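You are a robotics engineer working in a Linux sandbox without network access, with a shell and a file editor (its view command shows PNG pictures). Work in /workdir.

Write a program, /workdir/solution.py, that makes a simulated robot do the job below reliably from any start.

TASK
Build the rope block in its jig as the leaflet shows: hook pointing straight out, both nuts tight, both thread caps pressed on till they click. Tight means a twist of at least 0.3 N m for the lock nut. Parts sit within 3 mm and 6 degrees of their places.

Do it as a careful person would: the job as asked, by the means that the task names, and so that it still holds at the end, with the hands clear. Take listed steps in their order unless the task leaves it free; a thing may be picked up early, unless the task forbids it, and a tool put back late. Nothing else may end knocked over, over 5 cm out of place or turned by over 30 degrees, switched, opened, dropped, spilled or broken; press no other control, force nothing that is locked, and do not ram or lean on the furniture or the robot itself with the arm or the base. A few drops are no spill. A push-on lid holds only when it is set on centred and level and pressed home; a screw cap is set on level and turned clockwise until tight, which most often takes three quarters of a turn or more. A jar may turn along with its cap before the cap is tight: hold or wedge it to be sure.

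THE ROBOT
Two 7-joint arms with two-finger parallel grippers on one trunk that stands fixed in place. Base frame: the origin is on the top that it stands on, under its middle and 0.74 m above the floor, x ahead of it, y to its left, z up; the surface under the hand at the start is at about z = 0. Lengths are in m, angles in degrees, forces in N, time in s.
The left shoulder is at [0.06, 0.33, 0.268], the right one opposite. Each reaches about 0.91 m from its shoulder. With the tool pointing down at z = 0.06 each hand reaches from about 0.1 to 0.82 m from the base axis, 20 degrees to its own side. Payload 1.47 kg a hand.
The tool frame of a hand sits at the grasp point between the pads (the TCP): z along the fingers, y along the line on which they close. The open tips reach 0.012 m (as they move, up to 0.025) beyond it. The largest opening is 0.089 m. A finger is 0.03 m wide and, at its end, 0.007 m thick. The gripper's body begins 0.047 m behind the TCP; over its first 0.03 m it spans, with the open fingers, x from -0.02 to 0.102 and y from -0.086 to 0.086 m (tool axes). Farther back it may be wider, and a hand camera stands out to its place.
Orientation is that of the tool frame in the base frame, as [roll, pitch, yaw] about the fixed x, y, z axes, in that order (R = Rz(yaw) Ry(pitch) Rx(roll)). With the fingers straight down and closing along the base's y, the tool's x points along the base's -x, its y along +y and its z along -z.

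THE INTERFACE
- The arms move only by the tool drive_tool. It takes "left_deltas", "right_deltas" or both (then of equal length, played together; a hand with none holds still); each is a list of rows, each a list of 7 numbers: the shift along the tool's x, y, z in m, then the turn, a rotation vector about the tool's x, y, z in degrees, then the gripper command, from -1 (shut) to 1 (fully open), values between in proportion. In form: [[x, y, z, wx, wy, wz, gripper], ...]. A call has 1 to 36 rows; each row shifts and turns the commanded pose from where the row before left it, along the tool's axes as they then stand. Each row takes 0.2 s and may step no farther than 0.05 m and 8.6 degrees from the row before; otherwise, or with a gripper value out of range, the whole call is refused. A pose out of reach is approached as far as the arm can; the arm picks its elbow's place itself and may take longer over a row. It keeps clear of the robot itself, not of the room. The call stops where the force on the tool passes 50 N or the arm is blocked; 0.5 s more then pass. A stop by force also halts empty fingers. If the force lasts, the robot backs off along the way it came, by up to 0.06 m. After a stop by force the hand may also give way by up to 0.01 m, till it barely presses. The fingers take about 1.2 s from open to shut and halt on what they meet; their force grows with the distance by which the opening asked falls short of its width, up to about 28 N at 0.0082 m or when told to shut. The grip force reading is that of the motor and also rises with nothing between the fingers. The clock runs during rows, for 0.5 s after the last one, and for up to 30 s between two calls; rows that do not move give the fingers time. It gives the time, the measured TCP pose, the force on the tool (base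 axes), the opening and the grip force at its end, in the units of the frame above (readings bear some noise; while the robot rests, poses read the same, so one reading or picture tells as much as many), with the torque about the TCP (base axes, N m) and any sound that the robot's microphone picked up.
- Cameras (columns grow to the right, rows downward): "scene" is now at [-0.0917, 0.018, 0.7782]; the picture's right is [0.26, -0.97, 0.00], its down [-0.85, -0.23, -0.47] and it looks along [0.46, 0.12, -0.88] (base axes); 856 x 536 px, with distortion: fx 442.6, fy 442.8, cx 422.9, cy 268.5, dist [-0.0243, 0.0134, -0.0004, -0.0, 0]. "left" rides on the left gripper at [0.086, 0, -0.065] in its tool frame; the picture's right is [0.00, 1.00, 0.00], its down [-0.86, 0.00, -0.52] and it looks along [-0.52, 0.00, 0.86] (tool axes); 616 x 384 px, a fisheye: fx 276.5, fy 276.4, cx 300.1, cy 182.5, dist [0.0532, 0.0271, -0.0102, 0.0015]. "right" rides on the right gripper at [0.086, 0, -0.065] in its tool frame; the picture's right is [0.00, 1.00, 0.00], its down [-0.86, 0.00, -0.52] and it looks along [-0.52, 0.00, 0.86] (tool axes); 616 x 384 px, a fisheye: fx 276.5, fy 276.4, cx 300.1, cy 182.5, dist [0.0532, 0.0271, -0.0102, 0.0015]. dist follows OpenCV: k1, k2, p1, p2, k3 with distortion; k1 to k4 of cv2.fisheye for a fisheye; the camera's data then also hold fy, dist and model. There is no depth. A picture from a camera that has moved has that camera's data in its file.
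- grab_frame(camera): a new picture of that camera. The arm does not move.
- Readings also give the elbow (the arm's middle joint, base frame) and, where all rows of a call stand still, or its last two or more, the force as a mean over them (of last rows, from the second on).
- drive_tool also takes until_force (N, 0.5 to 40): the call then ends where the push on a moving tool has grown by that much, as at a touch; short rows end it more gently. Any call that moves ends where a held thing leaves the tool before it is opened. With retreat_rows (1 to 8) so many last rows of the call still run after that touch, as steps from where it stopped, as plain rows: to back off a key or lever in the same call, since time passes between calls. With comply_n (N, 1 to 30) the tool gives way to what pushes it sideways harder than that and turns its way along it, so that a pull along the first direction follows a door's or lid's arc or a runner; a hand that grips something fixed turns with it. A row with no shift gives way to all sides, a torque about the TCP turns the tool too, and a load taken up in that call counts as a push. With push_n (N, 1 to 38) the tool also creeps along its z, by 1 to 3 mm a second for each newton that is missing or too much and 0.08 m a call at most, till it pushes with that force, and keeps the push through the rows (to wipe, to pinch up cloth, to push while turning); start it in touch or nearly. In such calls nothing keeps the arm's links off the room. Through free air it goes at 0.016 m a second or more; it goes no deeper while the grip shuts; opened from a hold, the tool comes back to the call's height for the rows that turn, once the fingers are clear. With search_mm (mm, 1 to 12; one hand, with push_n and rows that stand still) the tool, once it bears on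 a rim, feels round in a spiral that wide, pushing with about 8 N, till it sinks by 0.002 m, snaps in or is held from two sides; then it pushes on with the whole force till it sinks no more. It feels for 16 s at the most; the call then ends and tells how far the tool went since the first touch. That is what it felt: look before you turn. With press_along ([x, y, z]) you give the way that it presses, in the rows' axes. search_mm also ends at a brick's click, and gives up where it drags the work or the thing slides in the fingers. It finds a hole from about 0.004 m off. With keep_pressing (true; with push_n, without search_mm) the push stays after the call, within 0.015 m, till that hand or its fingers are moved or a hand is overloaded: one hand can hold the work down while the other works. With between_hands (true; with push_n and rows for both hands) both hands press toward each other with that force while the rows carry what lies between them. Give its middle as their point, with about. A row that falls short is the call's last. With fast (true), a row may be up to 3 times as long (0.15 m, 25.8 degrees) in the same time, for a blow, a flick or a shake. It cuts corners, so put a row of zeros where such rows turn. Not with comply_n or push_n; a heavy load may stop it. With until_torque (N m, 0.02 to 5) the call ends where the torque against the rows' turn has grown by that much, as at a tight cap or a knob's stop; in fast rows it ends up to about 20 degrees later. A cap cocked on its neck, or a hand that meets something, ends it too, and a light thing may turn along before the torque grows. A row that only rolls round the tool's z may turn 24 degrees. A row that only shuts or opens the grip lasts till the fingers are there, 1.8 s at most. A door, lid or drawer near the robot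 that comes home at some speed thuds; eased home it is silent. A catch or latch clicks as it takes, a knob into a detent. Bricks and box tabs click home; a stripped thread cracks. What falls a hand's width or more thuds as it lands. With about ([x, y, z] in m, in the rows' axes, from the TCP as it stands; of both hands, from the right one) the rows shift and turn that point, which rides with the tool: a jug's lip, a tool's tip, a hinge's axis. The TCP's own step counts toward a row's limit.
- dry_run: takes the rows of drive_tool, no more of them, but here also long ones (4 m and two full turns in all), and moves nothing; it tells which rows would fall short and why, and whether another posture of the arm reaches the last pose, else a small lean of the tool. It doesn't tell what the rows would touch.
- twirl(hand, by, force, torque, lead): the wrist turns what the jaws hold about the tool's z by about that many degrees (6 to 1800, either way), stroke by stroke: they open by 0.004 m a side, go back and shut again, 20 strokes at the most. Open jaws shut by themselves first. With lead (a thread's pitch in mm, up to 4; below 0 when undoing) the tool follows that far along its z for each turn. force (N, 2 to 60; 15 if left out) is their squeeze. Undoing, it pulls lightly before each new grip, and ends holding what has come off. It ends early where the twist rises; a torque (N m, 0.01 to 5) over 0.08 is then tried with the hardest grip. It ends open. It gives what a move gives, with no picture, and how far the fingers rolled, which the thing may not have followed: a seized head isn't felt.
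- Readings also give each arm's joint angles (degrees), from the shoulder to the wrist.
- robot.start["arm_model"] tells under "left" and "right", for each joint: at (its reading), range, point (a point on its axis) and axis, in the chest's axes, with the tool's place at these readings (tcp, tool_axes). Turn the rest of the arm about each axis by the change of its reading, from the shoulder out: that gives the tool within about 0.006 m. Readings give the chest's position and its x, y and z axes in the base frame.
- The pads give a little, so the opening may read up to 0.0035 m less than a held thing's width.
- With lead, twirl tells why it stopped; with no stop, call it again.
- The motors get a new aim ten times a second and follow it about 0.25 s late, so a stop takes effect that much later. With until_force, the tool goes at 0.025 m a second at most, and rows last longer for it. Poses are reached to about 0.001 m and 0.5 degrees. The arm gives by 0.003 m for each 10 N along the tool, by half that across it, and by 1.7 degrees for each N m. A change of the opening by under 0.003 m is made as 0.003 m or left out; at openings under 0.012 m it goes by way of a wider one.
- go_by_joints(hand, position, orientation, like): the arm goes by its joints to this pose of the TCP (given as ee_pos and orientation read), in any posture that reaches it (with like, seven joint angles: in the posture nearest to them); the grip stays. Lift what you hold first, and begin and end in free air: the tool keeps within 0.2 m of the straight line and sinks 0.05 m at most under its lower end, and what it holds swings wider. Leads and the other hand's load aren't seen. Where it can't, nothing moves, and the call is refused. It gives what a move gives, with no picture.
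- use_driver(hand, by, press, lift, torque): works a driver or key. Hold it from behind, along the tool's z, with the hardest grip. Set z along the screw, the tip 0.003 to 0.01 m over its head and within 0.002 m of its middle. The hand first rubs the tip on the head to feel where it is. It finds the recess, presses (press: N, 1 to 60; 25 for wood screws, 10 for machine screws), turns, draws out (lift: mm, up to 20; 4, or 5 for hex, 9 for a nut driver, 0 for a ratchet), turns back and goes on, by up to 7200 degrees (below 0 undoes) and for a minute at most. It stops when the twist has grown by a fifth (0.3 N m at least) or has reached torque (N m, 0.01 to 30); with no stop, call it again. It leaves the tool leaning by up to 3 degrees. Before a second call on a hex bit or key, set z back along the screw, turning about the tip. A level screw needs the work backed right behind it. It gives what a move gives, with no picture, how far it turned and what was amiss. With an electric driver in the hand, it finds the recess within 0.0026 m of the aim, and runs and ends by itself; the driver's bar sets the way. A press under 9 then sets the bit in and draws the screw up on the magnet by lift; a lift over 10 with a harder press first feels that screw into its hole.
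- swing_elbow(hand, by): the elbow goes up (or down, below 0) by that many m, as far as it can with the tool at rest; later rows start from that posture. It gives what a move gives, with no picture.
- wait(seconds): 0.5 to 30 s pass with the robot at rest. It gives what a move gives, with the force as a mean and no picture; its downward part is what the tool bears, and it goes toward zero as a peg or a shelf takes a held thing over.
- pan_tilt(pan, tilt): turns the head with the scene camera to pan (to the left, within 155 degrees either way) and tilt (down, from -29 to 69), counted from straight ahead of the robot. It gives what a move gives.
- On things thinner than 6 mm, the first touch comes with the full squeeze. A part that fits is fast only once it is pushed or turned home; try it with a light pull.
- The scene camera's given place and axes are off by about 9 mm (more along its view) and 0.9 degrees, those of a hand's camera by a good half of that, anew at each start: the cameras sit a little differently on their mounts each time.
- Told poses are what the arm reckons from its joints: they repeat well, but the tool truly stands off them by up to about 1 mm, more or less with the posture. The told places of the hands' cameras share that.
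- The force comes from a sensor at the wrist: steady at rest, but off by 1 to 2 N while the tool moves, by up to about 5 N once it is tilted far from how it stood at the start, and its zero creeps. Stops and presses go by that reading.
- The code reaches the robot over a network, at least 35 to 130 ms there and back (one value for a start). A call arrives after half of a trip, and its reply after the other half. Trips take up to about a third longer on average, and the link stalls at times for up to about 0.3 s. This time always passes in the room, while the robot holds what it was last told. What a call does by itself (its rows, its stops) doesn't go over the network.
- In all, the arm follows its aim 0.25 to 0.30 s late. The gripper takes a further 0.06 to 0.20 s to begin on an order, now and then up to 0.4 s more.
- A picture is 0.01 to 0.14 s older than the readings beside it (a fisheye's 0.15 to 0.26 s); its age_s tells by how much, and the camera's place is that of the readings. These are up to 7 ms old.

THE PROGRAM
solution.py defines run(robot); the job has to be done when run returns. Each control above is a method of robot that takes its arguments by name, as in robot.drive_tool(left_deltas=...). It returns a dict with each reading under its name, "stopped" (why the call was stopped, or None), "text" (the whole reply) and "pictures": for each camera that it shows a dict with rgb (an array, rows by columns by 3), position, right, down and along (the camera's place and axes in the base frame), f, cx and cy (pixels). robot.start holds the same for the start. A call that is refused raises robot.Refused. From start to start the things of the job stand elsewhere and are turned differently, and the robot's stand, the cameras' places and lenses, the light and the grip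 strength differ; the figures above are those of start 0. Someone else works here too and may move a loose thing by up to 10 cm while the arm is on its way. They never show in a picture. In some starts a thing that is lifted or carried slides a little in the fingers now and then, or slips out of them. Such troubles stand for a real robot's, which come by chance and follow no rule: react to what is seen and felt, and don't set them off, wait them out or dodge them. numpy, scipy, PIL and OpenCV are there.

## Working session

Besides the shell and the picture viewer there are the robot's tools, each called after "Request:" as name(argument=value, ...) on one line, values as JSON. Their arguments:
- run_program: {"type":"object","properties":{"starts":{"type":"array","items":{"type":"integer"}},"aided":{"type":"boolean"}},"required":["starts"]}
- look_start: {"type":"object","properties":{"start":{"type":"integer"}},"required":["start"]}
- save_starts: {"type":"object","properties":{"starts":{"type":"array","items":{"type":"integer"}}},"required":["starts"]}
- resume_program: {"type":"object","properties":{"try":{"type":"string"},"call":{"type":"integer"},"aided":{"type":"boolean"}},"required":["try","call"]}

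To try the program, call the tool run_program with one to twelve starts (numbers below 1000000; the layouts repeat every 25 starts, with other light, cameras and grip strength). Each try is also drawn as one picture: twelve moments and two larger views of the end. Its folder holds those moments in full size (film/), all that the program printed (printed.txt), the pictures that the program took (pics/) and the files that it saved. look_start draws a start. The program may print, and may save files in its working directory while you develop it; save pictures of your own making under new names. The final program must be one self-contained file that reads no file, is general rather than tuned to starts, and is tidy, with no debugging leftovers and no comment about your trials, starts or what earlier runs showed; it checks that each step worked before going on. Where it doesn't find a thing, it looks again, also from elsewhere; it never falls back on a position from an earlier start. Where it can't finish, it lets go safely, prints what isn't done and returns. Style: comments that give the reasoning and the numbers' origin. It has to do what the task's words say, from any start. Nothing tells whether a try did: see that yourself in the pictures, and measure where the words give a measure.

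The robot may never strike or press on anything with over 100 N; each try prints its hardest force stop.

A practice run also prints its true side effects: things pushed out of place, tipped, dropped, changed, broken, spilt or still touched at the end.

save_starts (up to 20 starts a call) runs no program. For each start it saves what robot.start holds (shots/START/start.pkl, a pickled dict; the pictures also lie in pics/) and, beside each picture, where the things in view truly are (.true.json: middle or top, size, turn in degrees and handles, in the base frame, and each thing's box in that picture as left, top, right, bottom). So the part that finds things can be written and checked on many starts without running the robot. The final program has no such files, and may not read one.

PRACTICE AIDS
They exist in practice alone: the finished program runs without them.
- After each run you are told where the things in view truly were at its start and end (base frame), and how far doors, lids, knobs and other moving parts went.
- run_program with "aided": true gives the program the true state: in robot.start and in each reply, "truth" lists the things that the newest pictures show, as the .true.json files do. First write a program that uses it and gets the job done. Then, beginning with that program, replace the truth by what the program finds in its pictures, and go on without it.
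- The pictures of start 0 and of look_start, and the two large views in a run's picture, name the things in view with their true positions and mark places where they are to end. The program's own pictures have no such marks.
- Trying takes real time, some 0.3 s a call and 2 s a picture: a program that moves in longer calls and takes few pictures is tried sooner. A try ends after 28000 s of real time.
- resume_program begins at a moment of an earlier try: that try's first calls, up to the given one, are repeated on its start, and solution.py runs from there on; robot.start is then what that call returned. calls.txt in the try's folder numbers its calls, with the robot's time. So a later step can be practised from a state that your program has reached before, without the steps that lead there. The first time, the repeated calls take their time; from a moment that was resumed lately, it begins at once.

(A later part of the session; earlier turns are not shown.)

```bash
cd /workdir && cat src/f_bench.py src/g_move.py
```

```text
# --------------------------------------------------------------------------
# What stands where, and how far a hand stays from it
# --------------------------------------------------------------------------

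class Solid:
    """A box, given by its ranges in a frame and widened by `radius`; a line so becomes a cylinder."""

    def __init__(self, frame, x, y, z, radius=0.0):
        ranges = np.array([x, y, z], float)
        self.pose = apply(frame, ranges.mean(1)), frame[1]
        self.half, self.radius = np.ptp(ranges, axis=1) / 2, radius
        self.extent = np.abs(frame[1]) @ (self.half + [radius, radius, 0])     # along the base's axes

    def distance(self, points):
        q = np.abs((points - self.pose[0]) @ self.pose[1]) - self.half
        x, y, z = q.T
        aside = np.hypot(np.maximum(x, 0), np.maximum(y, 0)) + np.minimum(np.maximum(x, y), 0) - self.radius
        return np.hypot(np.maximum(aside, 0), np.maximum(z, 0)) + np.minimum(np.maximum(aside, z), 0)

    def points(self):
        box = box_points(-self.half, self.half, 0.06)
        return apply(self.pose, (box[:, None] + circle(self.radius, 0, count=10)[0]).reshape(-1, 3))


def post(frame, radius, low, high, x=0.0, y=0.0):
    return Solid(frame, (x, x), (y, y), (low, high), radius)


@dataclass(eq=False)
class Part:
    kind: Kind
    pose: tuple
    score: float = 1.0

    def offset(self, other):
        """How far the farthest bit of it lies from the same bit of another part."""
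        spots = [(x, y, 0) for x, y, _ in self.kind.discs()]
        return np.linalg.norm(apply(self.pose, spots) - apply(other.pose, spots), axis=1).max()

    def solids(self):
        return [post(self.pose, radius, 0, self.kind.height, x, y) for x, y, radius in self.kind.discs()]


@functools.cache
def hand_points(opening):
    """The surface of the fingers, and that of the hand above them with its camera and wrist."""
    boxes = finger_boxes(opening)
    links = min(0.086, opening / 2 + 0.05)
    body = [((-0.02, -links, -0.09), (0.02, links, -0.047)), ((0.02, -0.025, -0.10), (0.11, 0.025, -0.047)),
            ((-0.04, -0.055, -0.18), (0.04, 0.055, -0.085))]
    return (np.vstack([box_points(*box, 0.005) for box in boxes[:4]]),
            np.vstack([*(box_points(*box, 0.008) for box in boxes[4:] + body),
                       *(circle(0.05, z, count=16)[0] for z in np.arange(-0.29, -0.17, 0.02))]))


class Bench:
    """Everything on the table. Places in the jig are given in the frame of the pinned plate."""

    def __init__(self, hands):
        self.hands = hands
        self.origin = flat_pose((0, 0), 0)
        self.robot = [post(self.origin, 0.05, 0, 0.02), post(self.origin, 0.04, 0, 0.7)]     # the mast
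        for hand in hands:
            self.robot += [post(self.origin, 0.065, 0, 0.02, *hand.shoulder[:2]),
                           post(self.origin, 0.052, 0, 0.35, *hand.shoulder[:2])]
        self.leaflet, self.walls, self.rack, self.spanner = [], [], [], []
        self.jig = None         # the pinned plate's pose as it lay at first, square in its pocket
        self.plate = None       # the same now; it has 1 mm and 3 degrees of play
        self.loose, self.built = [], []

    def set_leaflet(self, pose):
        """The leaflet leans on a foot 0.193 m deep. It stands at the back of the table, so
        the wall is taken to begin 0.04 m behind it, though not within the arms' own bulk."""
        self.leaflet = [Solid(compose(pose, (np.zeros(3), turn("x", 63))), (-0.21, 0.21), (0, 0.297), (-0.006, 0)),
                        Solid(pose, (-0.21, 0.21), (0, 0.193), (0, 0.008)),
                        Solid(pose, (-0.17, 0.17), (0.1, 0.193), (0, 0.2))]
        yaw = bearing(pose[1][:, 0])
        room = flat_pose((0, 0), 0, yaw + wrap(bearing(self.jig[1][:, 0]) - yaw, 90))
        behind = max(*(apply(pose, [(-0.21, 0.233, 0), (0.21, 0.233, 0)]) @ room[1][:, 1]),
                     *(hand.shoulder @ room[1][:, 1] + 0.13 for hand in self.hands))
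        self.walls = [Solid(room, (-2, 2), (behind, behind + 1), (0, 2))]

    def set_rack(self):
        """The rack's rails lie under the plates, 0.012 m to the small end's side of their main holes."""
        holes = apply(invert(self.jig), [part.pose[0] for part in self.loose if part.kind.foot])
        if len(holes):
            x = np.median(holes[:, 0]) + 0.012
            self.rack = [Solid(self.jig, (x - 0.03, x + 0.03), (holes[:, 1].min() - 0.05, holes[:, 1].max() + 0.05),
                               (0, RAIL_TOP - 0.003))]

    def set_spanner(self, blue):
        """The spanner stands in a small block, its blue handle 0.085 m long and on top."""
        middle = blue.mean(0)
        frame = flat_pose(middle, 0, bearing(np.linalg.svd(blue - middle, full_matrices=False)[2][0]))
        self.spanner = [Solid(frame, (-0.038, 0.038), (0, 0), (0.083, 0.102), 0.011),
                        post(frame, 0.015, 0, 0.09), Solid(frame, (-0.024, 0.024), (-0.024, 0.024), (0, 0.03))]

    def board(self):
        """The jig's board, and the block on which the hook rests."""
        return [Solid(self.jig, (-0.052, 0.128), (-0.051, 0.051), (0, JIG_TOP)),
                Solid(self.jig, (0.094, 0.128), (-0.041, 0.041), (0, 0.032))]

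    def pins(self):
        return [post(self.plate, 0.006, 0, PIN_TOP, x) for x in (0, PIN_GAP)]

    def stack(self):
        parts = [Part(part.kind, compose(self.plate, part.pose)) for part in self.built]
        return self.pins() + [solid for part in parts for solid in part.solids()]

    def bare_from(self, x):
        """The height above which the pin at `x` is bare."""
        return max([JIG_TOP] + [part.pose[0][2] + part.kind.height for part in self.built
                                if part.pose[0][0] == x or part.kind.foot])

    def screens(self):
        """Point sets of all that stands tall and so hides the table."""
        solids = self.robot + self.leaflet + self.spanner + (self.stack() if self.built else [])
        return [points[points[:, 2] < 0.3] for points in (solid.points() for solid in solids)]

    def fixed(self):
        return self.robot + self.leaflet + self.walls + self.spanner + self.rack

    def obstacles(self, hand, without=None, jig=True):
        """All that a hand must keep clear of; the other arm counts as parked straight ahead."""
        other = next(h for h in self.hands if h is not hand)
        solids = self.fixed() + [Solid(flat_pose(other.shoulder, 0), (-0.2, 0.41), (-0.085, 0.085), (0.33, 0.8))]
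        if jig:
            solids += self.board() + self.stack()
        return solids + [solid for part in self.loose if part is not without for solid in part.solids()]

    def clearance(self, hand, pose, opening, solids, load=None, swing=20.0):
        """The gap, up to 0.02 m, that is left beyond the margins; negative if there is none.

        The margins are 1 mm at the fingers, 4 mm at the hand and its load, and the links' own
        thickness along the forearm. Driven by its tool, the arm lets its elbow wander aside.
        """
        if not hand.reaches(pose):
            return -1.0
        fingers, body = hand_points(round(opening, 3))
        points = apply(pose, np.vstack([fingers, body] + ([] if load is None else [load])))
        margins = np.where(np.arange(len(points)) < len(fingers), 0.001, 0.004)
        gap = min(0.02, points[len(fingers):len(fingers) + len(body), 2].min() - 0.006)
        lowest, highest = points.min(0) - 0.025, points.max(0) + 0.025
        for solid in solids:
            low, high = solid.pose[0] - solid.extent, solid.pose[0] + solid.extent
            if (low < highest).all() and (high > lowest).all():
                near = points[:, 2] < high[2] + 0.025
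                gap = min(gap, (solid.distance(points[near]) - margins[near]).min())
        for side in (-swing, swing):
            forearm = np.linspace(*hand.arm(pose, side), 6)
            for solid in self.leaflet + self.walls:
                gap = min(gap, (solid.distance(forearm) - np.linspace(0.055, 0.11, 6)).min())
        return gap

    def lying(self, kind):
        return [part for part in self.loose if part.kind is kind]

    def ground(self, place):
        """The height of what lies under a place: the rack's rails, the jig's board or the table."""
        spot = np.array([[*place[:2], 0.004]])
        for solids, height in ((self.rack, RAIL_TOP), (self.board(), JIG_TOP)):
            if any(solid.distance(spot)[0] < 0 for solid in solids):
                return height
        return 0.0

    def on_open_table(self, kind, xy):
        """Whether a loose part can lie there at all; what seems to lie elsewhere is a false find.

        The dark gaps between the table's edge and the wall look much like spacers.
        """
        spot = np.array([[*xy, 0.004]])
        solids = self.robot + self.leaflet + self.spanner + self.board() + ([] if kind.foot else self.rack)
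        return (all(solid.distance(spot)[0] > 0.004 for solid in solids)
                and all(wall.distance(spot)[0] > 0.06 for wall in self.walls))

    def notice(self, chart, kinds):
        """Brings the list of loose parts up to date with what a map shows.

        Colours place a part only to some millimetres, so one that is found about where it
        was known to be keeps its place.
        """
        for kind in kinds:
            found = [Part(kind, pose, score) for score, pose in chart.find(kind)
                     if score > 0.75 and self.on_open_table(kind, pose[0][:2])]
            for part in found if self.rack else ():
                part.pose[0][2] = self.ground(part.pose[0])
            for part in self.lying(kind):
                same = next((new for new in found if new.offset(part) < 0.008), None)
                if same:
                    part.score = max(part.score, same.score)
                    found.remove(same)
                elif chart.shows(part) or any(math.dist(new.pose[0], part.pose[0]) < 2 * kind.radius for new in found):
                    self.loose.remove(part)
            self.loose += found


# --------------------------------------------------------------------------
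# Ways and grips
# --------------------------------------------------------------------------

def grasps(kind):
    """The tool's poses, in a part's frame, from which that part can be gripped, as (lean, pose).

    The hook is taken by the slanting stretch of its shank, the only place where it cannot
    pivot between the pads; all else across the round end. A leaning tool reaches close to the
    shoulder or far from it. It holds the part near its fingers' lower corners.
    """
    spot = (0.0345, 0.008) if kind is HOOK else (0, 0)
    yaws = ((39, 219) if kind is HOOK else (0, 180) if kind.tail
            else range(30, 390, 60) if kind is NUT else range(0, 360, 15))
    for lean in (0, -6, 10, -12, 20, -20, 28, -30, -40):
        shift = float(np.clip(lean / 1500, -0.008, 0.008))
        rise = max(kind.tip_rise, 0.0005 + (0.015 - abs(shift)) * abs(math.sin(math.radians(lean))))
        if rise <= 0.6 * kind.height:
            for yaw in yaws:
                axes = tool_axes(yaw, lean)
                yield lean, (np.array([*spot, rise]) - axes @ [shift, 0, tip_reach(kind.width())], axes)


def hover(pose):
    """The pose above a grip from which the part is looked at; a lean that lowers the camera needs more."""
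    return raised(pose, 0.075 + 0.002 * max(0, yaw_and_lean(pose[1])[1]))


class Mover:
    """Plans and makes the moves. One arm works at a time while the other is parked."""

    def __init__(self, bench):
        self.bench = bench
        self.active = None
        self.failed = []        # (hand, pose) that the robot could not reach

    def has_failed(self, hand, pose):
        return any(hand is h and math.dist(pose[0], p[0]) < 0.02 and np.trace(pose[1].T @ p[1]) > 2.98
                   for h, p in self.failed)

    def clear(self, hand, poses, opening, solids, load=None, swing=20.0):
        return all(self.bench.clearance(hand, pose, opening, solids, load, swing) > 0 for pose in poses)

    def route(self, hand, start, goal, opening, solids, load=None):
        """The lowest clear way between two poses, or None."""
        for height in (0.0, 0.14, 0.18, 0.24, HIGH):
            vias = []
            for pose in (start, goal):
                radius, azimuth, z, roll, lean = hand.polar(pose)
                within = (hand.from_polar(r, azimuth, max(z, height), roll, lean)
                          for r in np.arange(radius, 0.1, -0.02))
                vias.append(next(filter(hand.reaches, within), pose))
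            poses = hand.line(vias[0], start) + hand.arc(vias[1], vias[0]) + hand.line(goal, vias[1])
            if self.clear(hand, poses, opening, solids, load):
                return poses
        return None

    def approach(self, hand, goal, opening):
        """A high pose from which the goal is in easy reach, and the way down from it; or None."""
        radius, azimuth, _, roll, lean = hand.polar(goal)
        solids = self.bench.obstacles(hand)
        for r, tilt in ((np.clip(radius, 0.3, 0.55), 0), (0.48, 0), (0.48, lean), (0.38, 0)):
            high = hand.from_polar(r, azimuth, HIGH, roll, tilt)
            if self.clear(hand, [high], opening, solids):
                way = self.route(hand, high, goal, opening, solids)
                if way:
                    return high, way
        return None

    def rise(self, hand):
        """Takes an empty hand up to the travelling height."""
        if hand.aim[0][2] < HIGH - 0.02:
            found = self.approach(hand, hand.aim, hand.opening)
            if found:
                hand.move(found[1][-2::-1] + [found[0]])
            else:
                radius, azimuth, _, roll, _ = hand.polar(hand.aim)
                hand.lift(0.14)
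                hand.move(hand.line(hand.from_polar(np.clip(radius, 0.3, 0.55), azimuth, HIGH, roll, 0)))

    def swing(self, hand, high):
        """Goes between high poses, on a wider arc where the elbow would swing back to the wall."""
        solids = self.bench.walls
        if not self.clear(hand, hand.arc(high), hand.opening, solids, swing=0.0):
            for pose in (hand.aim, high):
                hand.unfold(hand.from_polar(0.48, *hand.polar(pose)[1:]))
        hand.unfold(high)

    def park(self):
        if self.active:
            self.rise(self.active)
            self.swing(self.active, self.active.from_polar(0.3, 0, HIGH, 0, 0))
            self.active = None

    def drive(self, hand, poses, rest=0):
        """Follows a way after asking the robot; a goal that it cannot reach is not tried again."""
        try:
            if not hand.can_follow(poses):
                raise Trouble(f"the {hand.name} arm cannot get there")
            hand.move(poses, rest)
        except Trouble:
            self.failed.append((hand, poses[-1]))
            raise

    def travel(self, hand, goal, opening):
        """Takes an empty hand to a pose: directly if it is near, else by way of a high pose."""
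        way = None
        if hand is not self.active:
            self.park()
        elif math.dist(hand.aim[0], goal[0]) < 0.13 and abs(hand.polar(hand.aim)[3] - hand.polar(goal)[3]) < 65:
            way = self.route(hand, hand.aim, goal, max(opening, hand.opening), self.bench.obstacles(hand))
        self.active = hand
        if not way:
            found = self.approach(hand, goal, opening)
            if not found:
                self.failed.append((hand, goal))
                raise Trouble(f"the {hand.name} arm has no clear way")
            self.rise(hand)
            self.swing(hand, found[0])
            way = found[1]
        hand.opening = opening
        self.drive(hand, way)

    def reach_down(self, hand, pose, short):
        """Goes from the hover pose to just above a pose, if the robot can follow all the way down."""
        way = hand.line(hover(pose)) + hand.line(raised(pose, short), hover(pose), 0.02)
        if not hand.can_follow(way + [pose]):
            self.failed.append((hand, hover(pose)))
            raise Trouble(f"the {hand.name} arm cannot reach down there")
        hand.move(way, rest=1)

    def carry(self, hand, held, goal):
        load = apply(held.pose, held.kind.points())
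        way = self.route(hand, hand.aim, goal, held.kind.width(), self.bench.obstacles(hand), load)
        if not way:
            raise Trouble(f"there is no clear way for the {held.kind.name}")
        self.drive(hand, way)
```

```bash
cd /workdir && cat src/h_job.py
```

```text
# --------------------------------------------------------------------------
# The job
# --------------------------------------------------------------------------

@dataclass
class Step:
    kind: Kind
    x: float            # the pin: 0 for the main pin, PIN_GAP for the hook's
    seat: float         # height of the part's underside at the end
    rest: float = None  # where it comes to rest when merely slid on, if that is higher

    def name(self):
        return f"{self.kind.name} on the {'hook' if self.x else 'main'} pin at {self.seat * 1000:.0f} mm"

    def pose(self, yaw=0.0):
        return flat_pose((self.x, 0), self.rest or self.seat, yaw)


# The leaflet's order; the heights add up from the parts' thicknesses.
STEPS = [Step(SPACER, PIN_GAP, 0.012), Step(SHEAVE, 0, 0.012), Step(DIVIDER, 0, 0.028),
         Step(BUSH, PIN_GAP, 0.032), Step(SHEAVE, 0, 0.032), Step(HOOK, PIN_GAP, 0.032),
         Step(DIVIDER, 0, 0.048), Step(SPACER, PIN_GAP, 0.052), Step(SHEAVE, 0, 0.052),
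         Step(TOP_PLATE, 0, 0.068), Step(NUT, 0, 0.075, 0.084), Step(NUT, PIN_GAP, 0.075, 0.084),
         Step(CAP, 0, 0.088, 0.089), Step(CAP, PIN_GAP, 0.088, 0.089)]

TABLE = (-0.06, -0.68), (0.96, 0.68)       # corners of the area that the arms can reach


class Job:
    def __init__(self, robot):
        self.robot = robot
        self.hands = [Hand(robot, name) for name in ("left", "right")]
        self.bench = Bench(self.hands)
        self.mover = Mover(self.bench)
        self.steps = list(STEPS)        # those still to do
        self.chart = None               # the table as first seen
        self.held = None                # the part in the fingers, its pose in the tool's frame

    # ---- Looking round ----

    def first_look(self):
        """Pictures from high poses, which are safe wherever the leaflet and the wall stand."""
        for hand in sorted(self.hands, key=lambda h: -h.side * h.aim[0][1]):
            radius, azimuth, _, roll, _ = hand.polar(hand.aim)
            if hand.side * azimuth < 0:         # stretching first brings the elbow in from the side
                radius = max(radius, 0.48)
            hand.move(hand.line(hand.from_polar(radius, azimuth, HIGH, roll, 0)))
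            hand.unfold(hand.from_polar(0.48, 0, HIGH, roll, 0))
            hand.unfold(hand.from_polar(0.3, 0, HIGH, 0, 0))
        views = []
        for hand in self.hands:
            for radius, azimuth, roll in ((0.3, 0, 50), (0.5, 0, -30), (0.5, 0, 125), (0.5, -28, -140),
                                          (0.5, -28, 40), (0.5, 0, 30)):
                hand.unfold(hand.from_polar(radius, hand.side * azimuth, HIGH, hand.side * roll, 0))
                views.append(hand.look())
            hand.unfold(hand.from_polar(0.3, 0, HIGH, 0, 0))
        return views

    def find_jig(self, views):
        bench = self.bench
        found = [find for view in views for find in close_up(view, bench.screens()).find(PINNED_PLATE)]
        if not found:
            raise Trouble("the jig is not to be seen")
        bench.jig = bench.plate = max(found, key=lambda find: find[0])[1]
        chart = Map(*TABLE, 0.005, level=0.0)
        for view in views:
            chart.add(view, bench.screens())
        leaflet = chart.find_leaflet(bench.jig)
        if leaflet is None:
            raise Trouble("the leaflet is not to be seen, so no low move is safe")
        bench.set_leaflet(leaflet)
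        return leaflet

    def calibrate(self, hand):
        """Pictures of the jig with the wrist turned all round, from near and far."""
        bench, views = self.bench, []
        azimuth = bearing(bench.jig[0] - hand.shoulder)
        for roll, z, ahead, aside in ((-130, 0.19, 0, 0), (-90, 0.14, 0, 0.05), (-40, 0.14, 0.04, 0),
                                      (0, 0.14, -0.04, -0.03), (40, 0.19, 0.03, 0.05),
                                      (90, 0.14, 0, -0.05), (130, 0.14, 0.03, 0.02)):
            yaw = azimuth + 180 + roll
            xy = bench.jig[0][:2] + ahead * heading(yaw) + aside * heading(yaw + 90)
            try:
                self.mover.travel(hand, (np.array([*xy, z]), tool_axes(yaw)), FULL_OPENING)
                views.append(hand.look())
            except Trouble:
                continue
        if len(views) < 4:
            raise Trouble(f"the {hand.name} hand cannot look at the jig from enough sides")
        bench.jig, share = calibrate(views, bench.jig)
        bench.plate = bench.jig
        if share < 0.6:
            raise Trouble(f"the {hand.name} camera's pictures do not fit the pinned plate")
        return views

    def survey(self):
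        bench = self.bench
        views = self.first_look()
        leaflet = self.find_jig(views)
        near = [view for hand in self.hands for view in self.calibrate(hand)]
        leaflet, share = fit_level(views, [view.unhidden() for view in views], leaflet_edges, leaflet,
                                   (0.02, 3.0), (12, 6, 3, 1.5))
        if share > 0.25:
            bench.set_leaflet(leaflet)
        handle = Map(*TABLE, 0.003, level=0.093)
        for view in views:
            handle.add(view, bench.screens())
        blue = handle.points[handle.ring_share("blue", 0, 0.004) > 0.6][:, :2]
        if len(blue) > 20:
            bench.set_spanner(blue[np.linalg.norm(blue - np.median(blue, axis=0), axis=1) < 0.06])
        self.chart = Map(*TABLE, 0.00125)
        for view in views + near:
            self.chart.add(view, bench.screens())
        bench.notice(self.chart, (DIVIDER, TOP_PLATE))
        bench.set_rack()
        bench.notice(self.chart, self.kinds())
        self.search(self.kinds())

    def kinds(self):
        return list(dict.fromkeys(step.kind for step in self.steps))

    def missing(self, kinds):
        return [kind for kind in kinds if len(self.bench.lying(kind)) < sum(step.kind is kind for step in self.steps)]

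    def search(self, kinds, likely=()):
        """Looks from one place after another until as many parts are known as are needed."""
        spots = [np.array([x, y]) for x in (0.15, 0.38, 0.6, 0.8) for y in (0.0, 0.22, -0.22, 0.47, -0.47)]
        if likely:
            spots = [*likely, *sorted(spots, key=lambda spot: math.dist(spot, likely[0]))]
        for spot in spots:
            if not self.missing(kinds):
                return
            view = self.look_at(spot)
            if view:
                self.bench.notice(close_up(view, self.bench.screens()), self.kinds())

    def look_at(self, spot):
        """A picture of that place from the first pose that gives one, or None."""
        for hand in sorted(self.hands, key=lambda h: math.dist(h.shoulder[:2], spot)):
            for z, roll, back in itertools.product((0.24, HIGH), (0, 70, -70, 140, -140), (0.0, 0.12)):
                yaw = bearing(spot - hand.shoulder[:2]) + 180 + roll
                pose = np.array([*(spot - back * heading(yaw)), z]), tool_axes(yaw)
                if not self.mover.has_failed(hand, pose) and self.mover.approach(hand, pose, FULL_OPENING):
                    try:
                        self.mover.travel(hand, pose, FULL_OPENING)
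                        return hand.look()
                    except Trouble:
                        break
        return None

    # ---- Choosing a grip ----

    def seat_yaws(self, step, grasp):
        """The part's turns on its pin. The fingers have to close across the line of the pins.

        Tightening the nuts turns the pinned plate clockwise to the end of its play and leaves
        the hook behind on its rest, so the hook is laid for that.
        """
        if step.kind is HOOK:
            return [wrap(bearing(self.bench.jig[1][:, 0]) - bearing(self.bench.plate[1][:, 0])) - 3.0]
        return [0.0] if step.kind.tail else [a - yaw_and_lean(grasp[1])[0] for a in (0, 180)]

    def seat_pose(self, hand, step, grasp):
        """The tool's pose with the part on its seat, or None if this grip cannot put it there."""
        bench, solids = self.bench, self.bench.obstacles(hand, jig=False)
        poses = [compose(compose(bench.plate, step.pose(yaw)), grasp) for yaw in self.seat_yaws(step, grasp)]
        for pose in sorted(poses, key=lambda pose: abs(hand.polar(pose)[3])):
            above = raised(pose, 0.135 - step.pose()[0][2])
            if (abs(yaw_and_lean(pose[1])[1]) < 13 and not self.mover.has_failed(hand, above)
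                    and self.mover.clear(hand, [raised(pose, 0.01), above], step.kind.opening(), solids)):
                return pose
        return None

    def choices(self, part, step, direct_only=False):
        """The grips on a part as (cost, hand, grasp), the best first."""
        bench, kind, found = self.bench, part.kind, []
        for hand in self.hands:
            solids = bench.obstacles(hand, without=part)
            for lean, grasp in grasps(kind):
                pose = compose(part.pose, grasp)
                if (direct_only and abs(lean) > 13) or self.mover.has_failed(hand, hover(pose)):
                    continue
                gap = bench.clearance(hand, pose, kind.opening(), solids)
                if gap <= 0:
                    continue
                seat = self.seat_pose(hand, step, grasp) if abs(lean) < 13 else None
                if seat is None and direct_only:
                    continue
                radius, _, _, roll, _ = hand.polar(pose)
                # Setting the part down on the way is the last resort. Otherwise: room round the
                # fingers, an upright tool, little wrist roll and a middling reach.
                cost = (60 * (seat is None) + np.interp(gap, (0, 0.004, 0.012), (90, 15, 0))
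                        + 1.2 * abs(lean) + 0.06 * abs(roll)
                        + 100 * max(0, 0.26 - radius, radius - 0.55) + 150 * max(0, -hand.side * pose[0][1])
                        + (0 if seat is None else 0.06 * abs(hand.polar(seat)[3])))
                found.append((cost, hand, grasp))
        return sorted(found, key=lambda choice: choice[0])

    def usable(self, hand, part, grasp):
        """Whether there is a way to a grip, and straight down to it."""
        pose, opening = compose(part.pose, grasp), part.kind.opening()
        return (self.mover.clear(hand, [raised(pose, z) for z in (0.0, 0.015, 0.035, 0.055)], opening,
                                 self.bench.obstacles(hand, without=part))
                and self.mover.approach(hand, hover(pose), opening) is not None)

    def choose(self, step):
        """The best (hand, part, grasp) for a step, or None."""
        choices = [(cost - 100 * part.score, hand, part, grasp) for part in self.bench.lying(step.kind)
                   for cost, hand, grasp in self.choices(part, step)]
        return next((choice[1:] for choice in sorted(choices, key=lambda choice: choice[0])
                     if self.usable(*choice[1:])), None)

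    def better_place(self, part, step):
        """A shift over free ground that brings a part to where it can be gripped, or None."""
        bench, kind, before = self.bench, part.kind, part.pose
        solids = [solid for solid in bench.obstacles(self.hands[0], without=part) if solid not in bench.rack]
        if before[0][2] > 0:        # a plate stays on its rails
            ways = [side * bench.jig[1][:, 1] for side in (1, -1)]
        else:
            solids, ways = solids + bench.rack, [np.r_[heading(angle), 0] for angle in range(0, 360, 30)]
        points = apply(before, kind.points())
        least = min(0.006, min(solid.distance(points).min() for solid in solids)) - 0.001
        best, best_cost = None, math.inf
        for shift in (length * way for length in (0.04, 0.07) for way in ways):
            swept = np.vstack([points + u * shift for u in (0.25, 0.5, 0.75, 1)])
            if (min(solid.distance(swept).min() for solid in solids) > least
                    and bench.ground(before[0] + 1.3 * shift) == before[0][2]):
                part.pose = before[0] + shift, before[1]
                cost = min((choice[0] for choice in self.choices(part, step)), default=math.inf)
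                part.pose = before
                if cost < best_cost:
                    best, best_cost = shift, cost
        return best

    def drag(self, part, shift):
        """Slides a part that no grip can reach, such as a plate close to a shoulder, under the shut fingertips."""
        bench = self.bench
        top = apply(part.pose, (0.016 if part.kind.foot else 0, 0, part.kind.height))
        hands = sorted(self.hands, key=lambda hand: math.dist(hand.shoulder, top))
        for lean, hand, roll in itertools.product((0, 12, 24, -20), hands, (0, 30, -30, 60, -60, 90, -90)):
            axes = tool_axes(bearing(top - hand.shoulder) + 180 + roll, lean)
            pose = top - axes @ [0.015 * np.sign(lean), 0, tip_reach(0)], axes
            way = [(pose[0] + u * shift, axes) for u in (0, 0.5, 1)]
            if (not self.mover.has_failed(hand, hover(pose))
                    and self.mover.clear(hand, way, 0.0, bench.obstacles(hand, without=part))
                    and self.mover.approach(hand, hover(pose), 0.0)):
                break
        else:
            return False
        self.mover.travel(hand, hover(pose), 0.0)
        if self.still_there(hand, part):
            self.mover.reach_down(hand, pose, 0.012)
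            hand.lower(raised(pose, -0.004), 3)
            # Two millimetres deeper make about 6 N, and the pads grip better than the ground.
            hand.follow(hand.line((hand.aim[0] + shift - 0.002 * UP, axes), raised(hand.aim, -0.002), 0.006), rest=1)
            part.pose = part.pose[0] + shift, part.pose[1]
            hand.lift(hover(pose)[0][2])
        return True

    # ---- Fetching ----

    def measure(self, part, view):
        """Fits a loose part's edges in a close picture; returns whether they are there."""
        pose, share = locate([view], [view.unhidden(self.bench.screens())], part.kind.edges, part.pose,
                             0.009, part.kind.turns())
        if share > 0.45:
            part.pose = pose
        return share > 0.45

    def still_there(self, hand, part):
        """Looks at a part and its neighbours from close by; returns whether it lies where it was seen."""
        bench, view = self.bench, hand.look()
        bench.notice(close_up(view, bench.screens()), self.kinds())
        for other in bench.loose:
            if other is not part and math.dist(other.pose[0], part.pose[0]) < 0.09:
                self.measure(other, view)
        if part in bench.loose and not self.measure(part, view):
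            bench.loose.remove(part)
        return part in bench.loose

    def find_grip(self, step):
        """Brings a hand over a part and looks at it until the grip and the picture agree."""
        bench, last_seen = self.bench, None
        for _ in range(8):
            choice = self.choose(step)
            if choice is None:
                shifts = ((part, self.better_place(part, step)) for part in bench.lying(step.kind))
                if not any(shift is not None and self.drag(part, shift) for part, shift in shifts):
                    self.look_again(step.kind, last_seen)
                continue
            hand, part, grasp = choice
            last_seen = part.pose[0][:2]
            yaw, lean = yaw_and_lean(compose(part.pose, grasp)[1])
            self.mover.travel(hand, hover(compose(part.pose, grasp)), step.kind.opening())
            if not self.still_there(hand, part):
                continue
            for _, other, grasp in self.choices(part, step):
                to_yaw, to_lean = yaw_and_lean(compose(part.pose, grasp)[1])
                if (other is hand and abs(to_lean - lean) < 1 and abs(wrap(to_yaw - yaw)) < 35
                        and self.usable(hand, part, grasp)):
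                    return hand, part, grasp
        raise Trouble(f"no hand can get at a {step.kind.name}")

    def look_again(self, kind, last_seen):
        """Forgets the parts of a kind, and seeks them anew, first where they were."""
        known = self.bench.lying(kind)
        self.bench.loose = [part for part in self.bench.loose if part not in known]
        self.search([kind], [part.pose[0][:2] for part in known] + ([] if last_seen is None else [last_seen]))
        if not self.bench.lying(kind):
            raise Stuck(f"no {kind.name} is to be seen")

    def pick(self, step):
        hand, part, grasp = self.find_grip(step)
        kind, pose = part.kind, compose(part.pose, grasp)
        self.mover.reach_down(hand, pose, 0.024)
        if hand.lower(pose, 6) > 0.003:
            raise Trouble(f"the fingers met something beside the {kind.name}")
        width = hand.grip(0.0)
        # The pads give by up to 3.5 mm, and a nut is 2.6 mm wider over its corners.
        if not -0.005 < width - kind.width() < 0.003:
            hand.grip(kind.opening())
            raise Trouble(f"the fingers closed to {width * 1000:.0f} mm on the {kind.name}")
        self.bench.loose.remove(part)
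        in_hand = compose(invert(hand.pose()), part.pose)
        in_hand[0][1] = invert(grasp)[0][1]             # the fingers have centred it
        self.held = Part(kind, in_hand)
        hand.lift(hand.aim[0][2] + 0.045)
        return hand

    def holds(self, hand):
        return hand.reading("grip_width") > self.held.kind.width() - 0.006

    def still_held(self, hand):
        if not self.holds(hand):
            raise Trouble(f"the {self.held.kind.name} slipped out of the fingers")

    def release(self, hand):
        kind, self.held = self.held.kind, None
        hand.grip(kind.opening())

    def spare_place(self, hand, step):
        """A tool pose that sets the held part on free table, from where it can go straight to its pin."""
        bench, kind, grasp = self.bench, self.held.kind, invert(self.held.pose)
        solids = bench.obstacles(hand)
        spots = np.array([(x, y, 0.004) for x in np.arange(0.14, 0.7, 0.03) for y in np.arange(-0.45, 0.46, 0.03)])
        room = np.min([solid.distance(spots) for solid in solids], axis=0)
        table = sample(self.chart.ring_share("table", 0, 0.08), self.chart.cells(spots))
        reach = np.linalg.norm(spots[:, :2] - hand.shoulder[:2], axis=1)
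        cost = np.abs(reach - 0.42) + 0.5 * np.linalg.norm(spots - hand.aim[0], axis=1) - 4 * np.minimum(room, 0.07)
        for index in np.argsort(cost):
            if room[index] < kind.radius + 0.02 or table[index] < 0.6:
                continue
            azimuth = bearing(spots[index] - hand.shoulder)
            for roll in (0, 40, -40, 80, -80, 120, -120):
                part = Part(kind, flat_pose(spots[index], 0, azimuth + 180 + roll - yaw_and_lean(grasp[1])[0]))
                pose, points = compose(part.pose, grasp), apply(part.pose, kind.points())
                if (min(solid.distance(points).min() for solid in solids) > 0.015
                        and not self.mover.has_failed(hand, raised(pose, 0.045))
                        and self.mover.clear(hand, [pose, raised(pose, 0.045), raised(pose, 0.075)], kind.opening(), solids)
                        and self.choices(part, step, direct_only=True)):
                    return part, pose
        raise Trouble(f"there is no free place for the {kind.name}")

    def set_down(self, hand, step):
        part, pose = self.spare_place(hand, step)
        self.mover.carry(hand, self.held, raised(pose, 0.045))
        self.still_held(hand)
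        hand.lower(pose, 3)
        self.release(hand)
        self.bench.loose.append(part)
        hand.lift(pose[0][2] + 0.075)

    # ---- Putting a part on its pin ----

    def measure_pins(self, views):
        bench = self.bench
        load = [apply(self.held.pose, self.held.kind.points())] if self.held else []
        masks = [view.unhidden([apply(view.tool, points) for points in load]) for view in views]
        bare = bench.bare_from(0), bench.bare_from(PIN_GAP)
        pose, share = locate(views, masks, lambda eye: pin_edges(eye, *bare), bench.plate, 0.003, range(-4, 5, 2))
        if share < 0.4:
            raise Trouble("the pins are not where they were")
        bench.plate = pose

    def measure_held(self, view):
        """Fits the held part's edges; returns whether it still sits as it was gripped."""
        view = copy.copy(view)
        view.tool = self.bench.origin
        kind, before = self.held.kind, self.held.pose
        pose, share = locate([view], [view.unhidden()], kind.edges, before, 0.005, kind.turns())
        self.held.pose = pose
        return share > 0.4 and math.dist(pose[0], before[0]) < (0.004 if kind is HOOK else 0.002)

    def line_up(self, hand, step):
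        """Looks at the pins from both sides of the load, then returns the tool's pose at the seat."""
        seat = self.seat_pose(hand, step, invert(self.held.pose))
        if seat is None:
            return None
        views, yaw = [], yaw_and_lean(seat[1])[0]
        above = raised(seat, 0.135 - step.pose()[0][2])
        sides = [np.r_[0.03 * heading(yaw) + side * heading(yaw + 90), 0] for side in (0.06, -0.06)]
        for shift in sorted(sides, key=lambda shift: math.dist(above[0] + shift, hand.aim[0])):
            self.mover.carry(hand, self.held, (above[0] + shift, above[1]))
            self.still_held(hand)
            views.append(hand.look())
        self.still_held(hand)
        if not self.measure_held(views[-1]):
            return None
        self.measure_pins(views)
        return self.seat_pose(hand, step, invert(self.held.pose))

    def slide_on(self, hand, step, seat):
        """Lowers the held part over its pin; returns whether it went all the way.

        Where it catches, on the pin's tip or shoulder or on the bush, it is lifted a little
        and tried again about a millimetre aside, in widening rings.
        """
        bench = self.bench
        hand.move(hand.line(raised(seat, hand.aim[0][2] - seat[0][2])))
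        hand.move(hand.line(raised(seat, PIN_TOP + 0.005 - step.pose()[0][2]), step=0.01), rest=2)
        self.still_held(hand)
        # On the lowest seats the hand would meet the pins' tips; the part slides the rest alone.
        body = apply(seat, hand_points(round(step.kind.opening(), 3))[1])
        short = next(z for z in np.arange(0.0005, 0.06, 0.001)
                     if all(pin.distance(body + z * UP).min() > 0.002 for pin in bench.pins()))
        goal = raised(seat, short)
        shifts = [np.r_[radius * heading(angle), 0] for radius, angles in (
            (0.0008, (0, 180, 90, 270)), (0.0012, (45, 225, 135, 315)), (0.002, (0, 180, 90, 270))) for angle in angles]
        missing = hand.lower(goal, 3)
        for shift in shifts:
            if missing < 0.002:
                break
            self.still_held(hand)
            aside = goal[0] + shift, goal[1]
            hand.follow([raised(hand.aim, 0.002), raised(aside, missing + 0.002)], rest=1)
            missing = hand.lower(aside, 3)
        if missing >= 0.002:
            hand.lift(seat[0][2] + 0.135 - step.pose()[0][2])
        return missing < 0.002

    def seated(self, hand, step, yaw):
        """Looks whether the part lies on its seat."""
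        bench = self.bench
        middle = apply(bench.plate, (step.x, 0, 0))[:2]
        hand.lift(0.15)
        hand.opening = FULL_OPENING
        hand.move(hand.arc((np.array([*(middle + 0.03 * heading(yaw)), 0.15]), tool_axes(yaw))))
        view = hand.look()
        self.measure_pins([view])
        mask = view.unhidden([post(bench.plate, 0.006, step.seat + step.kind.height, PIN_TOP, x).points()
                              for x in (0, PIN_GAP)], margin=1)
        seat = compose(bench.plate, flat_pose((step.x, 0), step.seat))
        pose, share = locate([view], [mask], step.kind.edges, seat, 0.004, step.kind.turns())
        return share > 0.4 and math.dist(pose[0], seat[0]) < 0.0035

    def tighten(self, hand, step):
        """Runs the nut down its thread (1.5 mm a turn, some six turns) and tightens it."""
        yaw = yaw_and_lean(hand.aim[1])[0]
        xy = apply(self.bench.plate, (step.x, 0, 0))[:2]
        tips = step.rest + 0.002
        for _ in range(8):
            hand.move(hand.line((np.array([*xy, tips + tip_reach(NUT.width())]), tool_axes(yaw))), rest=1)
            hand.reply = self.robot.twirl(hand=hand.name, by=720, lead=1.5, torque=0.45, force=20)
            hand.aim, hand.opening = hand.pose(), hand.reading("grip_width")
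            # The twist either reaches what was asked, or the fingers slip at a twist that is told.
            stopped = hand.reply["stopped"] or ""
            slip = re.search(r"at about ([\d.]+) N m", stopped)
            if "rose to the torque" in stopped or (slip and float(slip[1]) >= 0.38):
                hand.grip(NUT.opening())
                return
            # The next two turns take the tips 3 mm lower; they must stay above the top plate.
            yaw = yaw_and_lean(hand.aim[1])[0]
            tips = max(hand.aim[0][2] - tip_reach(NUT.width()), step.seat + 0.0035)
        raise Trouble("the nut does not get tight")

    def press(self, hand, step):
        """Presses the cap home with the shut fingertips; it takes up to about 35 N."""
        xy = apply(self.bench.plate, (step.x, 0, 0))[:2]
        home = np.array([*xy, step.seat + CAP.height + tip_reach(0)]), tool_axes(yaw_and_lean(hand.aim[1])[0])
        hand.lift(home[0][2] + 0.008)
        hand.move(hand.line(raised(home, 0.008)))
        hand.grip(0.0)
        for force in (24, 32, 39):
            # The arm gives by 3 mm for each 10 N.
            hand.follow(hand.line(raised(home, -0.016), step=0.001), until_force=force)
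            clicked = bool(hand.reply.get("heard"))
            hand.move(hand.line(raised(home, 0.004)))
            if clicked:
                return
        raise Trouble("the cap did not click")

    def place(self, step):
        """Fetches a part and slides it on; returns the hand, or None if it had to be set down."""
        hand = self.pick(step)
        for _ in range(2):
            seat = self.line_up(hand, step)
            if seat is None:
                break
            if self.slide_on(hand, step, seat):
                self.release(hand)
                return hand
        self.set_down(hand, step)
        return None

    def do(self, step):
        for _ in range(8):
            try:
                hand = self.place(step)
            except Trouble as trouble:
                print(f"{step.name()}: {trouble}")
                self.recover(step)
                continue
            if hand:
                yaw = yaw_and_lean(hand.aim[1])[0]
                if step.kind is NUT:
                    self.tighten(hand, step)
                if step.kind is CAP:
                    self.press(hand, step)
                self.bench.built.append(Part(step.kind, flat_pose((step.x, 0), step.seat)))
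                self.seated(hand, step, yaw)
                return
        raise Trouble("it failed eight times")

    def recover(self, step):
        """Empties the hand after a trouble, and looks for the part if it has dropped."""
        hand = self.mover.active
        if self.held:
            try:
                self.still_held(hand)
                self.set_down(hand, step)
                return
            except Trouble:
                if self.holds(hand):
                    raise
            self.held = None
            below = hand.pose()[0][:2]
            hand.lift(hand.aim[0][2] + 0.04)
            self.search([step.kind], [below])
        elif hand:
            hand.lift(hand.aim[0][2] + 0.05)

    def build(self):
        self.survey()
        while self.steps:
            self.do(self.steps[0])
            self.steps.pop(0)
        self.mover.park()


def run(robot):
    job = Job(robot)
    try:
        job.build()
        print("The rope block is built.")
    except (Trouble, Stuck, robot.Refused) as trouble:
        print(f"Stopped: {trouble}. Not done: {'; '.join(step.name() for step in job.steps)}")
```

```bash
cd /workdir && cat dev/wrap.py dev/rs.py dev/rv.py dev/ed.py dev/mk.py dev/devsol.py; cat dev/t12.py dev/t16.py; ls runs 2>/dev/null | tail -30; ls
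```

```text
"""Development harness: records calls and logs what the program does."""
import sys,time,pickle,traceback; sys.path.insert(0,'/workdir/dev')
import prog, numpy as np
from prog import *
from rec import Rec
LOG=[]; FITS=[]; STATE=[]
def main(robot,job_hook=None):
    R=Rec(robot)
    def now():
        return next((r['time'] for n,k,r in R.calls[::-1] if 'time' in r),0)
    def log(*a): LOG.append(f'[{len(R.calls)-1} {now():.0f}s] '+' '.join(str(x) for x in a))
    def say(*a): log('!!',*a); print(f'[{len(R.calls)-1}]',*a)
    prog.print=say; prog.log=log
    def after(cls,name,fmt):
        f=getattr(cls,name)
        def g(*a,**k):
            r=f(*a,**k); s=fmt(r,*a,**k)
            if s is not None: log(name,s)
            return r
        setattr(cls,name,g)
    def pol(h,p): return np.round(h.polar(p)*[100,1,100,1,1]).astype(int).tolist()
    fl=prog.fit_level; lc=prog.locate; first=[None]
    def locate(views,masks,edges,pose,*a):
        first[0]=pose; return lc(views,masks,edges,pose,*a)
    prog.locate=locate
    def fit_level(views,masks,edges,pose,*a,**k):
        p,q=fl(views,masks,edges,pose,*a,**k); pose=first[0] or pose; first[0]=None; d=compose(invert(pose),p); who=sys._getframe(1)
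        while who.f_code.co_name.startswith(('<','locate')) or who.f_code.co_name.startswith('fit'): who=who.f_back
        log('   fit',who.f_code.co_name,(d[0][:2]*1e3).round(2),round(bearing(d[1][:,0]),1),'q',round(q,2))
        FITS.append(dict(who=who.f_code.co_name,line=len(LOG)-1,calls=[v.call for v in views],pose=p,start=pose,q=q,px=[v.project(apply(p,edges(apply(invert(p),v.camera()[0]))[0])) for v in views],masks=[m>0 for m in masks]))
        return p,q
    prog.fit_level=fit_level
    lk=Hand.look
    def look(h):
        v=lk(h); v.call=len(R.calls)-1; return v
    Hand.look=look
    after(prog,'calibrate',lambda r,v,j:f'{len(v)} {r[0][0].round(4)} {bearing(r[0][1][:,0]):.2f} q {r[1]:.2f}')
    after(Job,'survey',lambda r,j:[(p.kind.name[:5],*p.pose[0][:2].round(3).tolist(),round(float(p.score),2)) for p in j.bench.loose])
    after(Job,'choose',lambda r,j,s:r and f'{s.kind.name} {r[1].pose[0][:2].round(3)} {r[0].name} {pol(r[0],compose(r[1].pose,r[2]))}')
    after(Job,'drag',lambda r,j,p,s:f'{p.kind.name} {s.round(3)} {r}')
    after(Job,'look_at',lambda r,j,s:f'{np.round(s,2)} {r is not None}')
    after(Job,'spare_place',lambda r,*a:r[0].pose[0].round(3))
    after(Hand,'lower',lambda r,h,g,f:f'{r*1e3:.1f} F{h.reading("ft_force")} M{h.reading("moment")}')
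    after(Hand,'grip',lambda r,h,o:f'{r*1e3:.1f}' if o==0 else None)
    after(Job,'seated',lambda r,j,h,s,*a:f'{s.name()} {r}')
    do=Job.do
    def do2(j,step):
        log('=====',step.name())
        STATE.append(dict(call=len(R.calls)-1,steps=len(j.steps),mounts=[h.mount for h in j.hands],hues=[h.table_hue for h in j.hands],aims=[h.aim for h in j.hands],openings=[h.opening for h in j.hands],active=j.mover.active and j.mover.active.name,
            bench={k:getattr(j.bench,k) for k in('leaflet','walls','rack','spanner','jig','plate')},loose=[(p.kind.name,p.pose,p.score) for p in j.bench.loose]))
        return do(j,step)
    Job.do=do2
    t0=time.process_time()
    try: (job_hook or prog.run)(R)
    except Exception: say(traceback.format_exc()[-900:])
    finally:
        for i,(n,k,r) in enumerate(R.calls):
            if n=='twirl' or 'heard' in r: LOG.append(f'#{i} {n} {r.get("fingers rolled")} {r.get("heard")} {(r.get("stopped") or "")[:75]}')
        LOG.append(f'cpu {time.process_time()-t0:.0f}')
        R.save(); open('log.txt','w').write('\n'.join(LOG)+'\n'); pickle.dump((FITS,STATE),open('fits.pkl','wb'))
"""Short summary of the runs of a batch."""
import sys,glob,re,pickle,numpy as np
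for d in sorted(glob.glob(f'/workdir/runs/{sys.argv[1]}*'),key=lambda d:int(d.split('start')[-1])):
    try: L=open(d+'/log.txt').read().splitlines()
    except Exception: print(d,'no log'); continue
    o=[]; step=''
    for l in L:
        if '=====' in l: step=l.split('===== ')[1].replace(' on the ','/').replace(' pin at ','').replace(' mm','')
        m=re.search(r' q ([\d.]+)',l)
        if '!!' in l: o.append(l[:170].replace('the commanded pose is now the measured one',''))
        elif re.search(r'drag|spare_place|seated .*False',l) and 'fit' not in l: o.append(l[:70])
        elif m and float(m[1])<.55 and 'survey' not in l: o.append(step+' '+re.sub(r'\s+',' ',l))
        elif l.startswith('#') and 'twirl' in l and l.split()[4:]: o.append(re.sub(r'None |it turns too hard, or the strokes slip, |the twist at the wrist rose.*','',l))
    n=sum('look_at' in l for l in L); p=sum(bool(re.search(r'lower ([2-9]|\d\d)',l)) for l in L)
    print(d.split('/')[-1],f'looks {n} pecks {p}',L[-1]); print('   '+'\n   '.join(o[:int(sys.argv[2]) if sys.argv[2:] else 12]))
"""Rebuilds hands and views of a run made with the harness."""
from data import *
import sys
def open_run(run):
    d=sorted(glob.glob(f'/workdir/runs/{run}'))[-1]
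    calls=pickle.load(open(d+'/calls.pkl','rb')); fits,state=pickle.load(open(d+'/fits.pkl','rb'))
    return d,calls,fits,state
def views(calls,state=None,upto=10**9):
    rb=Fake(calls[0][2]); H={n:Hand(rb,n) for n in('left','right')}; V={}
    if state:
        for h,m in zip(H.values(),state[0]['mounts']): h.mount=m
    for i,(n,k,r) in enumerate(calls[:upto]):
        if 'left_ee_pos' in r:
            for h in H.values(): h.reply=r
        if n=='grab_frame':
            p=r['pictures'][k['camera']]; v=V[i]=View(H[k['camera']],p); v.call=i; v.truth=r.get('truth',[]); v.pic=p
    return H,V
def crops(calls,f,size=380,label=''):
    out=[]
    for c,px,m in zip(f['calls'],f['px'],f['masks']):
        rgb=list(calls[c][2]['pictures'].values())[0]['rgb']
        if not len(px): continue
        mid=(px.min(0)+px.max(0))/2; s=min(6,size/(np.ptp(px,axis=0).max()+40))
        M=np.array([[s,0,size/2-s*mid[0]],[0,s,size/2-s*mid[1]]]); im=cv2.warpAffine(rgb,M,(size,size),flags=cv2.INTER_CUBIC)
        for p,ok in zip(px,sample(m.astype(np.float32),px)>.5): cv2.circle(im,tuple(np.round(M@[*p,1]).astype(int)),1,(0,255,255) if ok else (255,0,255),-1)
        cv2.putText(im,f"{label}{c} {f['who'][-8:]} {f['q']:.2f}",(3,14),0,.5,(255,255,0)); out.append(im)
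    return out
def job_at(calls,state,k=0):
    st=state[k]; j=Job(Fake(calls[0][2]))
    for h,m,a,o in zip(j.hands,st['mounts'],st['aims'],st['openings']): h.mount,h.aim,h.opening=m,a,o
    for key,v in st['bench'].items(): setattr(j.bench,key,v)
    KS={s.kind.name:s.kind for s in STEPS}
    j.bench.loose=[Part(KS[n],p,s) for n,p,s in st['loose']]; done=len(STEPS)-st['steps']
    j.steps=STEPS[done:]; j.bench.built=[Part(s.kind,flat_pose((s.x,0),s.seat)) for s in STEPS[:done]]
    j.mover.active=next((h for h in j.hands if h.name==st['active']),None)
    return j
def why(j,h,pose,op,solids,load=None):
    b=j.bench
    if not h.reaches(pose): return 'reach'
    m=min((b.clearance(h,pose,op,[s],load),i) for i,s in enumerate(solids)); s=solids[m[1]]
    return f'gap {m[0]*1e3:.1f} arm {b.clearance(h,pose,op,[])*1e3:.1f} at {s.pose[0].round(3)} ext {s.extent.round(3)}'
import glob
def rep(old,new,count=1):
    hits=[f for f in sorted(glob.glob('/workdir/src/[a-z]_*.py')) if old in open(f).read()]
    assert len(hits)==1 or (count==0 and hits),(len(hits),old)
    for f in hits:
        s=open(f).read(); assert count==0 or s.count(old)==count,(s.count(old),old)
        open(f,'w').write(s.replace(old,new))
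def between(a,b,new):
    "replaces from the start of a up to (not including) b"
    hits=[f for f in sorted(glob.glob('/workdir/src/[a-z]_*.py')) if a in open(f).read()]
    assert len(hits)==1,(len(hits),a)
    s=open(hits[0]).read(); assert s.count(a)==1,a; i=s.index(a); k=s.index(b,i) if b else len(s)
    open(hits[0],'w').write(s[:i]+new+s[k:])
import glob,sys
src=''.join(open(f).read() for f in sorted(glob.glob('/workdir/src/[a-z]_*.py')))
open('/workdir/dev/prog.py','w').write(src)
if len(sys.argv)>1 and sys.argv[1]=='final': open('/workdir/solution.py','w').write(src)
import sys; sys.path.insert(0,'/workdir/dev')
import wrap
def run(robot): wrap.main(robot)
# offline check of the planner on all layouts, from the truth
from t7 import *
from lay import layout
import time,sys
start=pickle.load(open('/workdir/shots/0/start.pkl','rb'))
def make(L):
    T=layout(L); j=Job(Fake(start)); b=j.bench
    t=([t for t in T if 'pinned' in t['name']] or [dict(centre={12:(.3,-.046),18:(.25,.004)}.get(L),yaw=-90)])[0]; b.jig=b.plate=flat_pose(np.array(t['centre'][:2])-.016*heading(t['yaw']),0,t['yaw'])
    lf=[t for t in T if 'leaf' in t['name']]
    if lf: t=lf[0]; b.set_leaflet(flat_pose(np.array(t['centre'][:2])-.0965*heading(t['yaw']+90),0,t['yaw']))
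    b.loose=[Part(*true_pose(t)) for t in T if t['name'][:6] in K]; b.set_rack()
    c=apply(b.jig,[.42,.03,0])[:2]; b.set_spanner(np.array([c+u*b.jig[1][:2,1] for u in(-.04,0,.04)]))
    j.chart=Map(*TABLE,.01); j.chart.weight[:]=1; j.chart.total[:]=1
    return j
if __name__=='__main__':
  for L in map(int,sys.argv[1:]) if sys.argv[1:] else range(25):
    j=make(L); b=j.bench; o=[]; t0=time.time()
    if b.walls: o.append(f'wall {min(b.walls[0].distance(p.pose[0][None])[0] for p in b.loose):.2f} ')
    for s in STEPS:
        try:
            c=j.choose(s)
            if not c:
                if not b.lying(s.kind): raise Trouble('no '+s.kind.name)
                p=b.lying(s.kind)[0]; sh=j.better_place(p,s); o.append(f'<DRAG {s.kind.name} {sh if sh is None else sh.round(2)}>')
                if sh is None: raise Trouble('stuck')
                p.pose=p.pose[0]+sh,p.pose[1]; c=j.choose(s)
            h,p,g=c; pose=compose(p.pose,g); P=h.polar(pose); gap=b.clearance(h,pose,s.kind.opening(),b.obstacles(h,p)); b.loose.remove(p)
            d=j.seat_pose(h,s,g) is not None
            if not d: h.aim=raised(pose,.045); j.held=Part(s.kind,invert(g)); j.spare_place(h,s)
            o.append(h.name[0]+(f'[{s.kind.name[:6]} r{P[0]:.2f} roll{P[3]:.0f} lean{P[4]:.0f} gap{gap*1e3:.0f}{"" if d else " RELAY"}]' if abs(P[4])>1 or not d or (gap<.004 and not s.kind.foot) else ''))
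        except Trouble as e: o.append(f'<{e}>')
        b.built.append(Part(s.kind,flat_pose((s.x,0),s.seat)))
    print(L,round(time.time()-t0),''.join(o))
from rv import *
for s in sys.argv[1:]:
  d,calls,fits,state=open_run(s); print(s,'grip',[r[h+'_gripper_force'] for n,k,r in calls for h in('left','right') if r.get(h+'_gripper_force',0)>12][::25])
  for i,(n,k,r) in enumerate(calls):
    if n=='twirl':
        h=k['hand']; t=min([t for t in r['truth'] if 'nut' in t['name']],key=lambda t:math.dist(t['centre'],r[h+'_ee_pos']))
        print(' ',i,h[0],round(r['time']),r[h+'_ee_pos'][2],r[h+'_orientation'][2],r[h+'_grip_width'],r.get('fingers rolled'),r.get('strokes'),(r['stopped'] or '')[-22:],t['centre'][2],t['yaw'])
012_start1
013_start1
014_start1
015_start1
016_start1
018_start12
019_start100
019_start102
019_start107
019_start109
019_start120
019_start121
020_start1
020_start22
021_start5
022_start1
022_start5
023_start200
023_start202
023_start203
023_start206
023_start207
023_start209
023_start210
023_start213
023_start216
023_start220
023_start221
023_start5
024_start210
dev
pics
runs
shots
solution.py
src
start0
```

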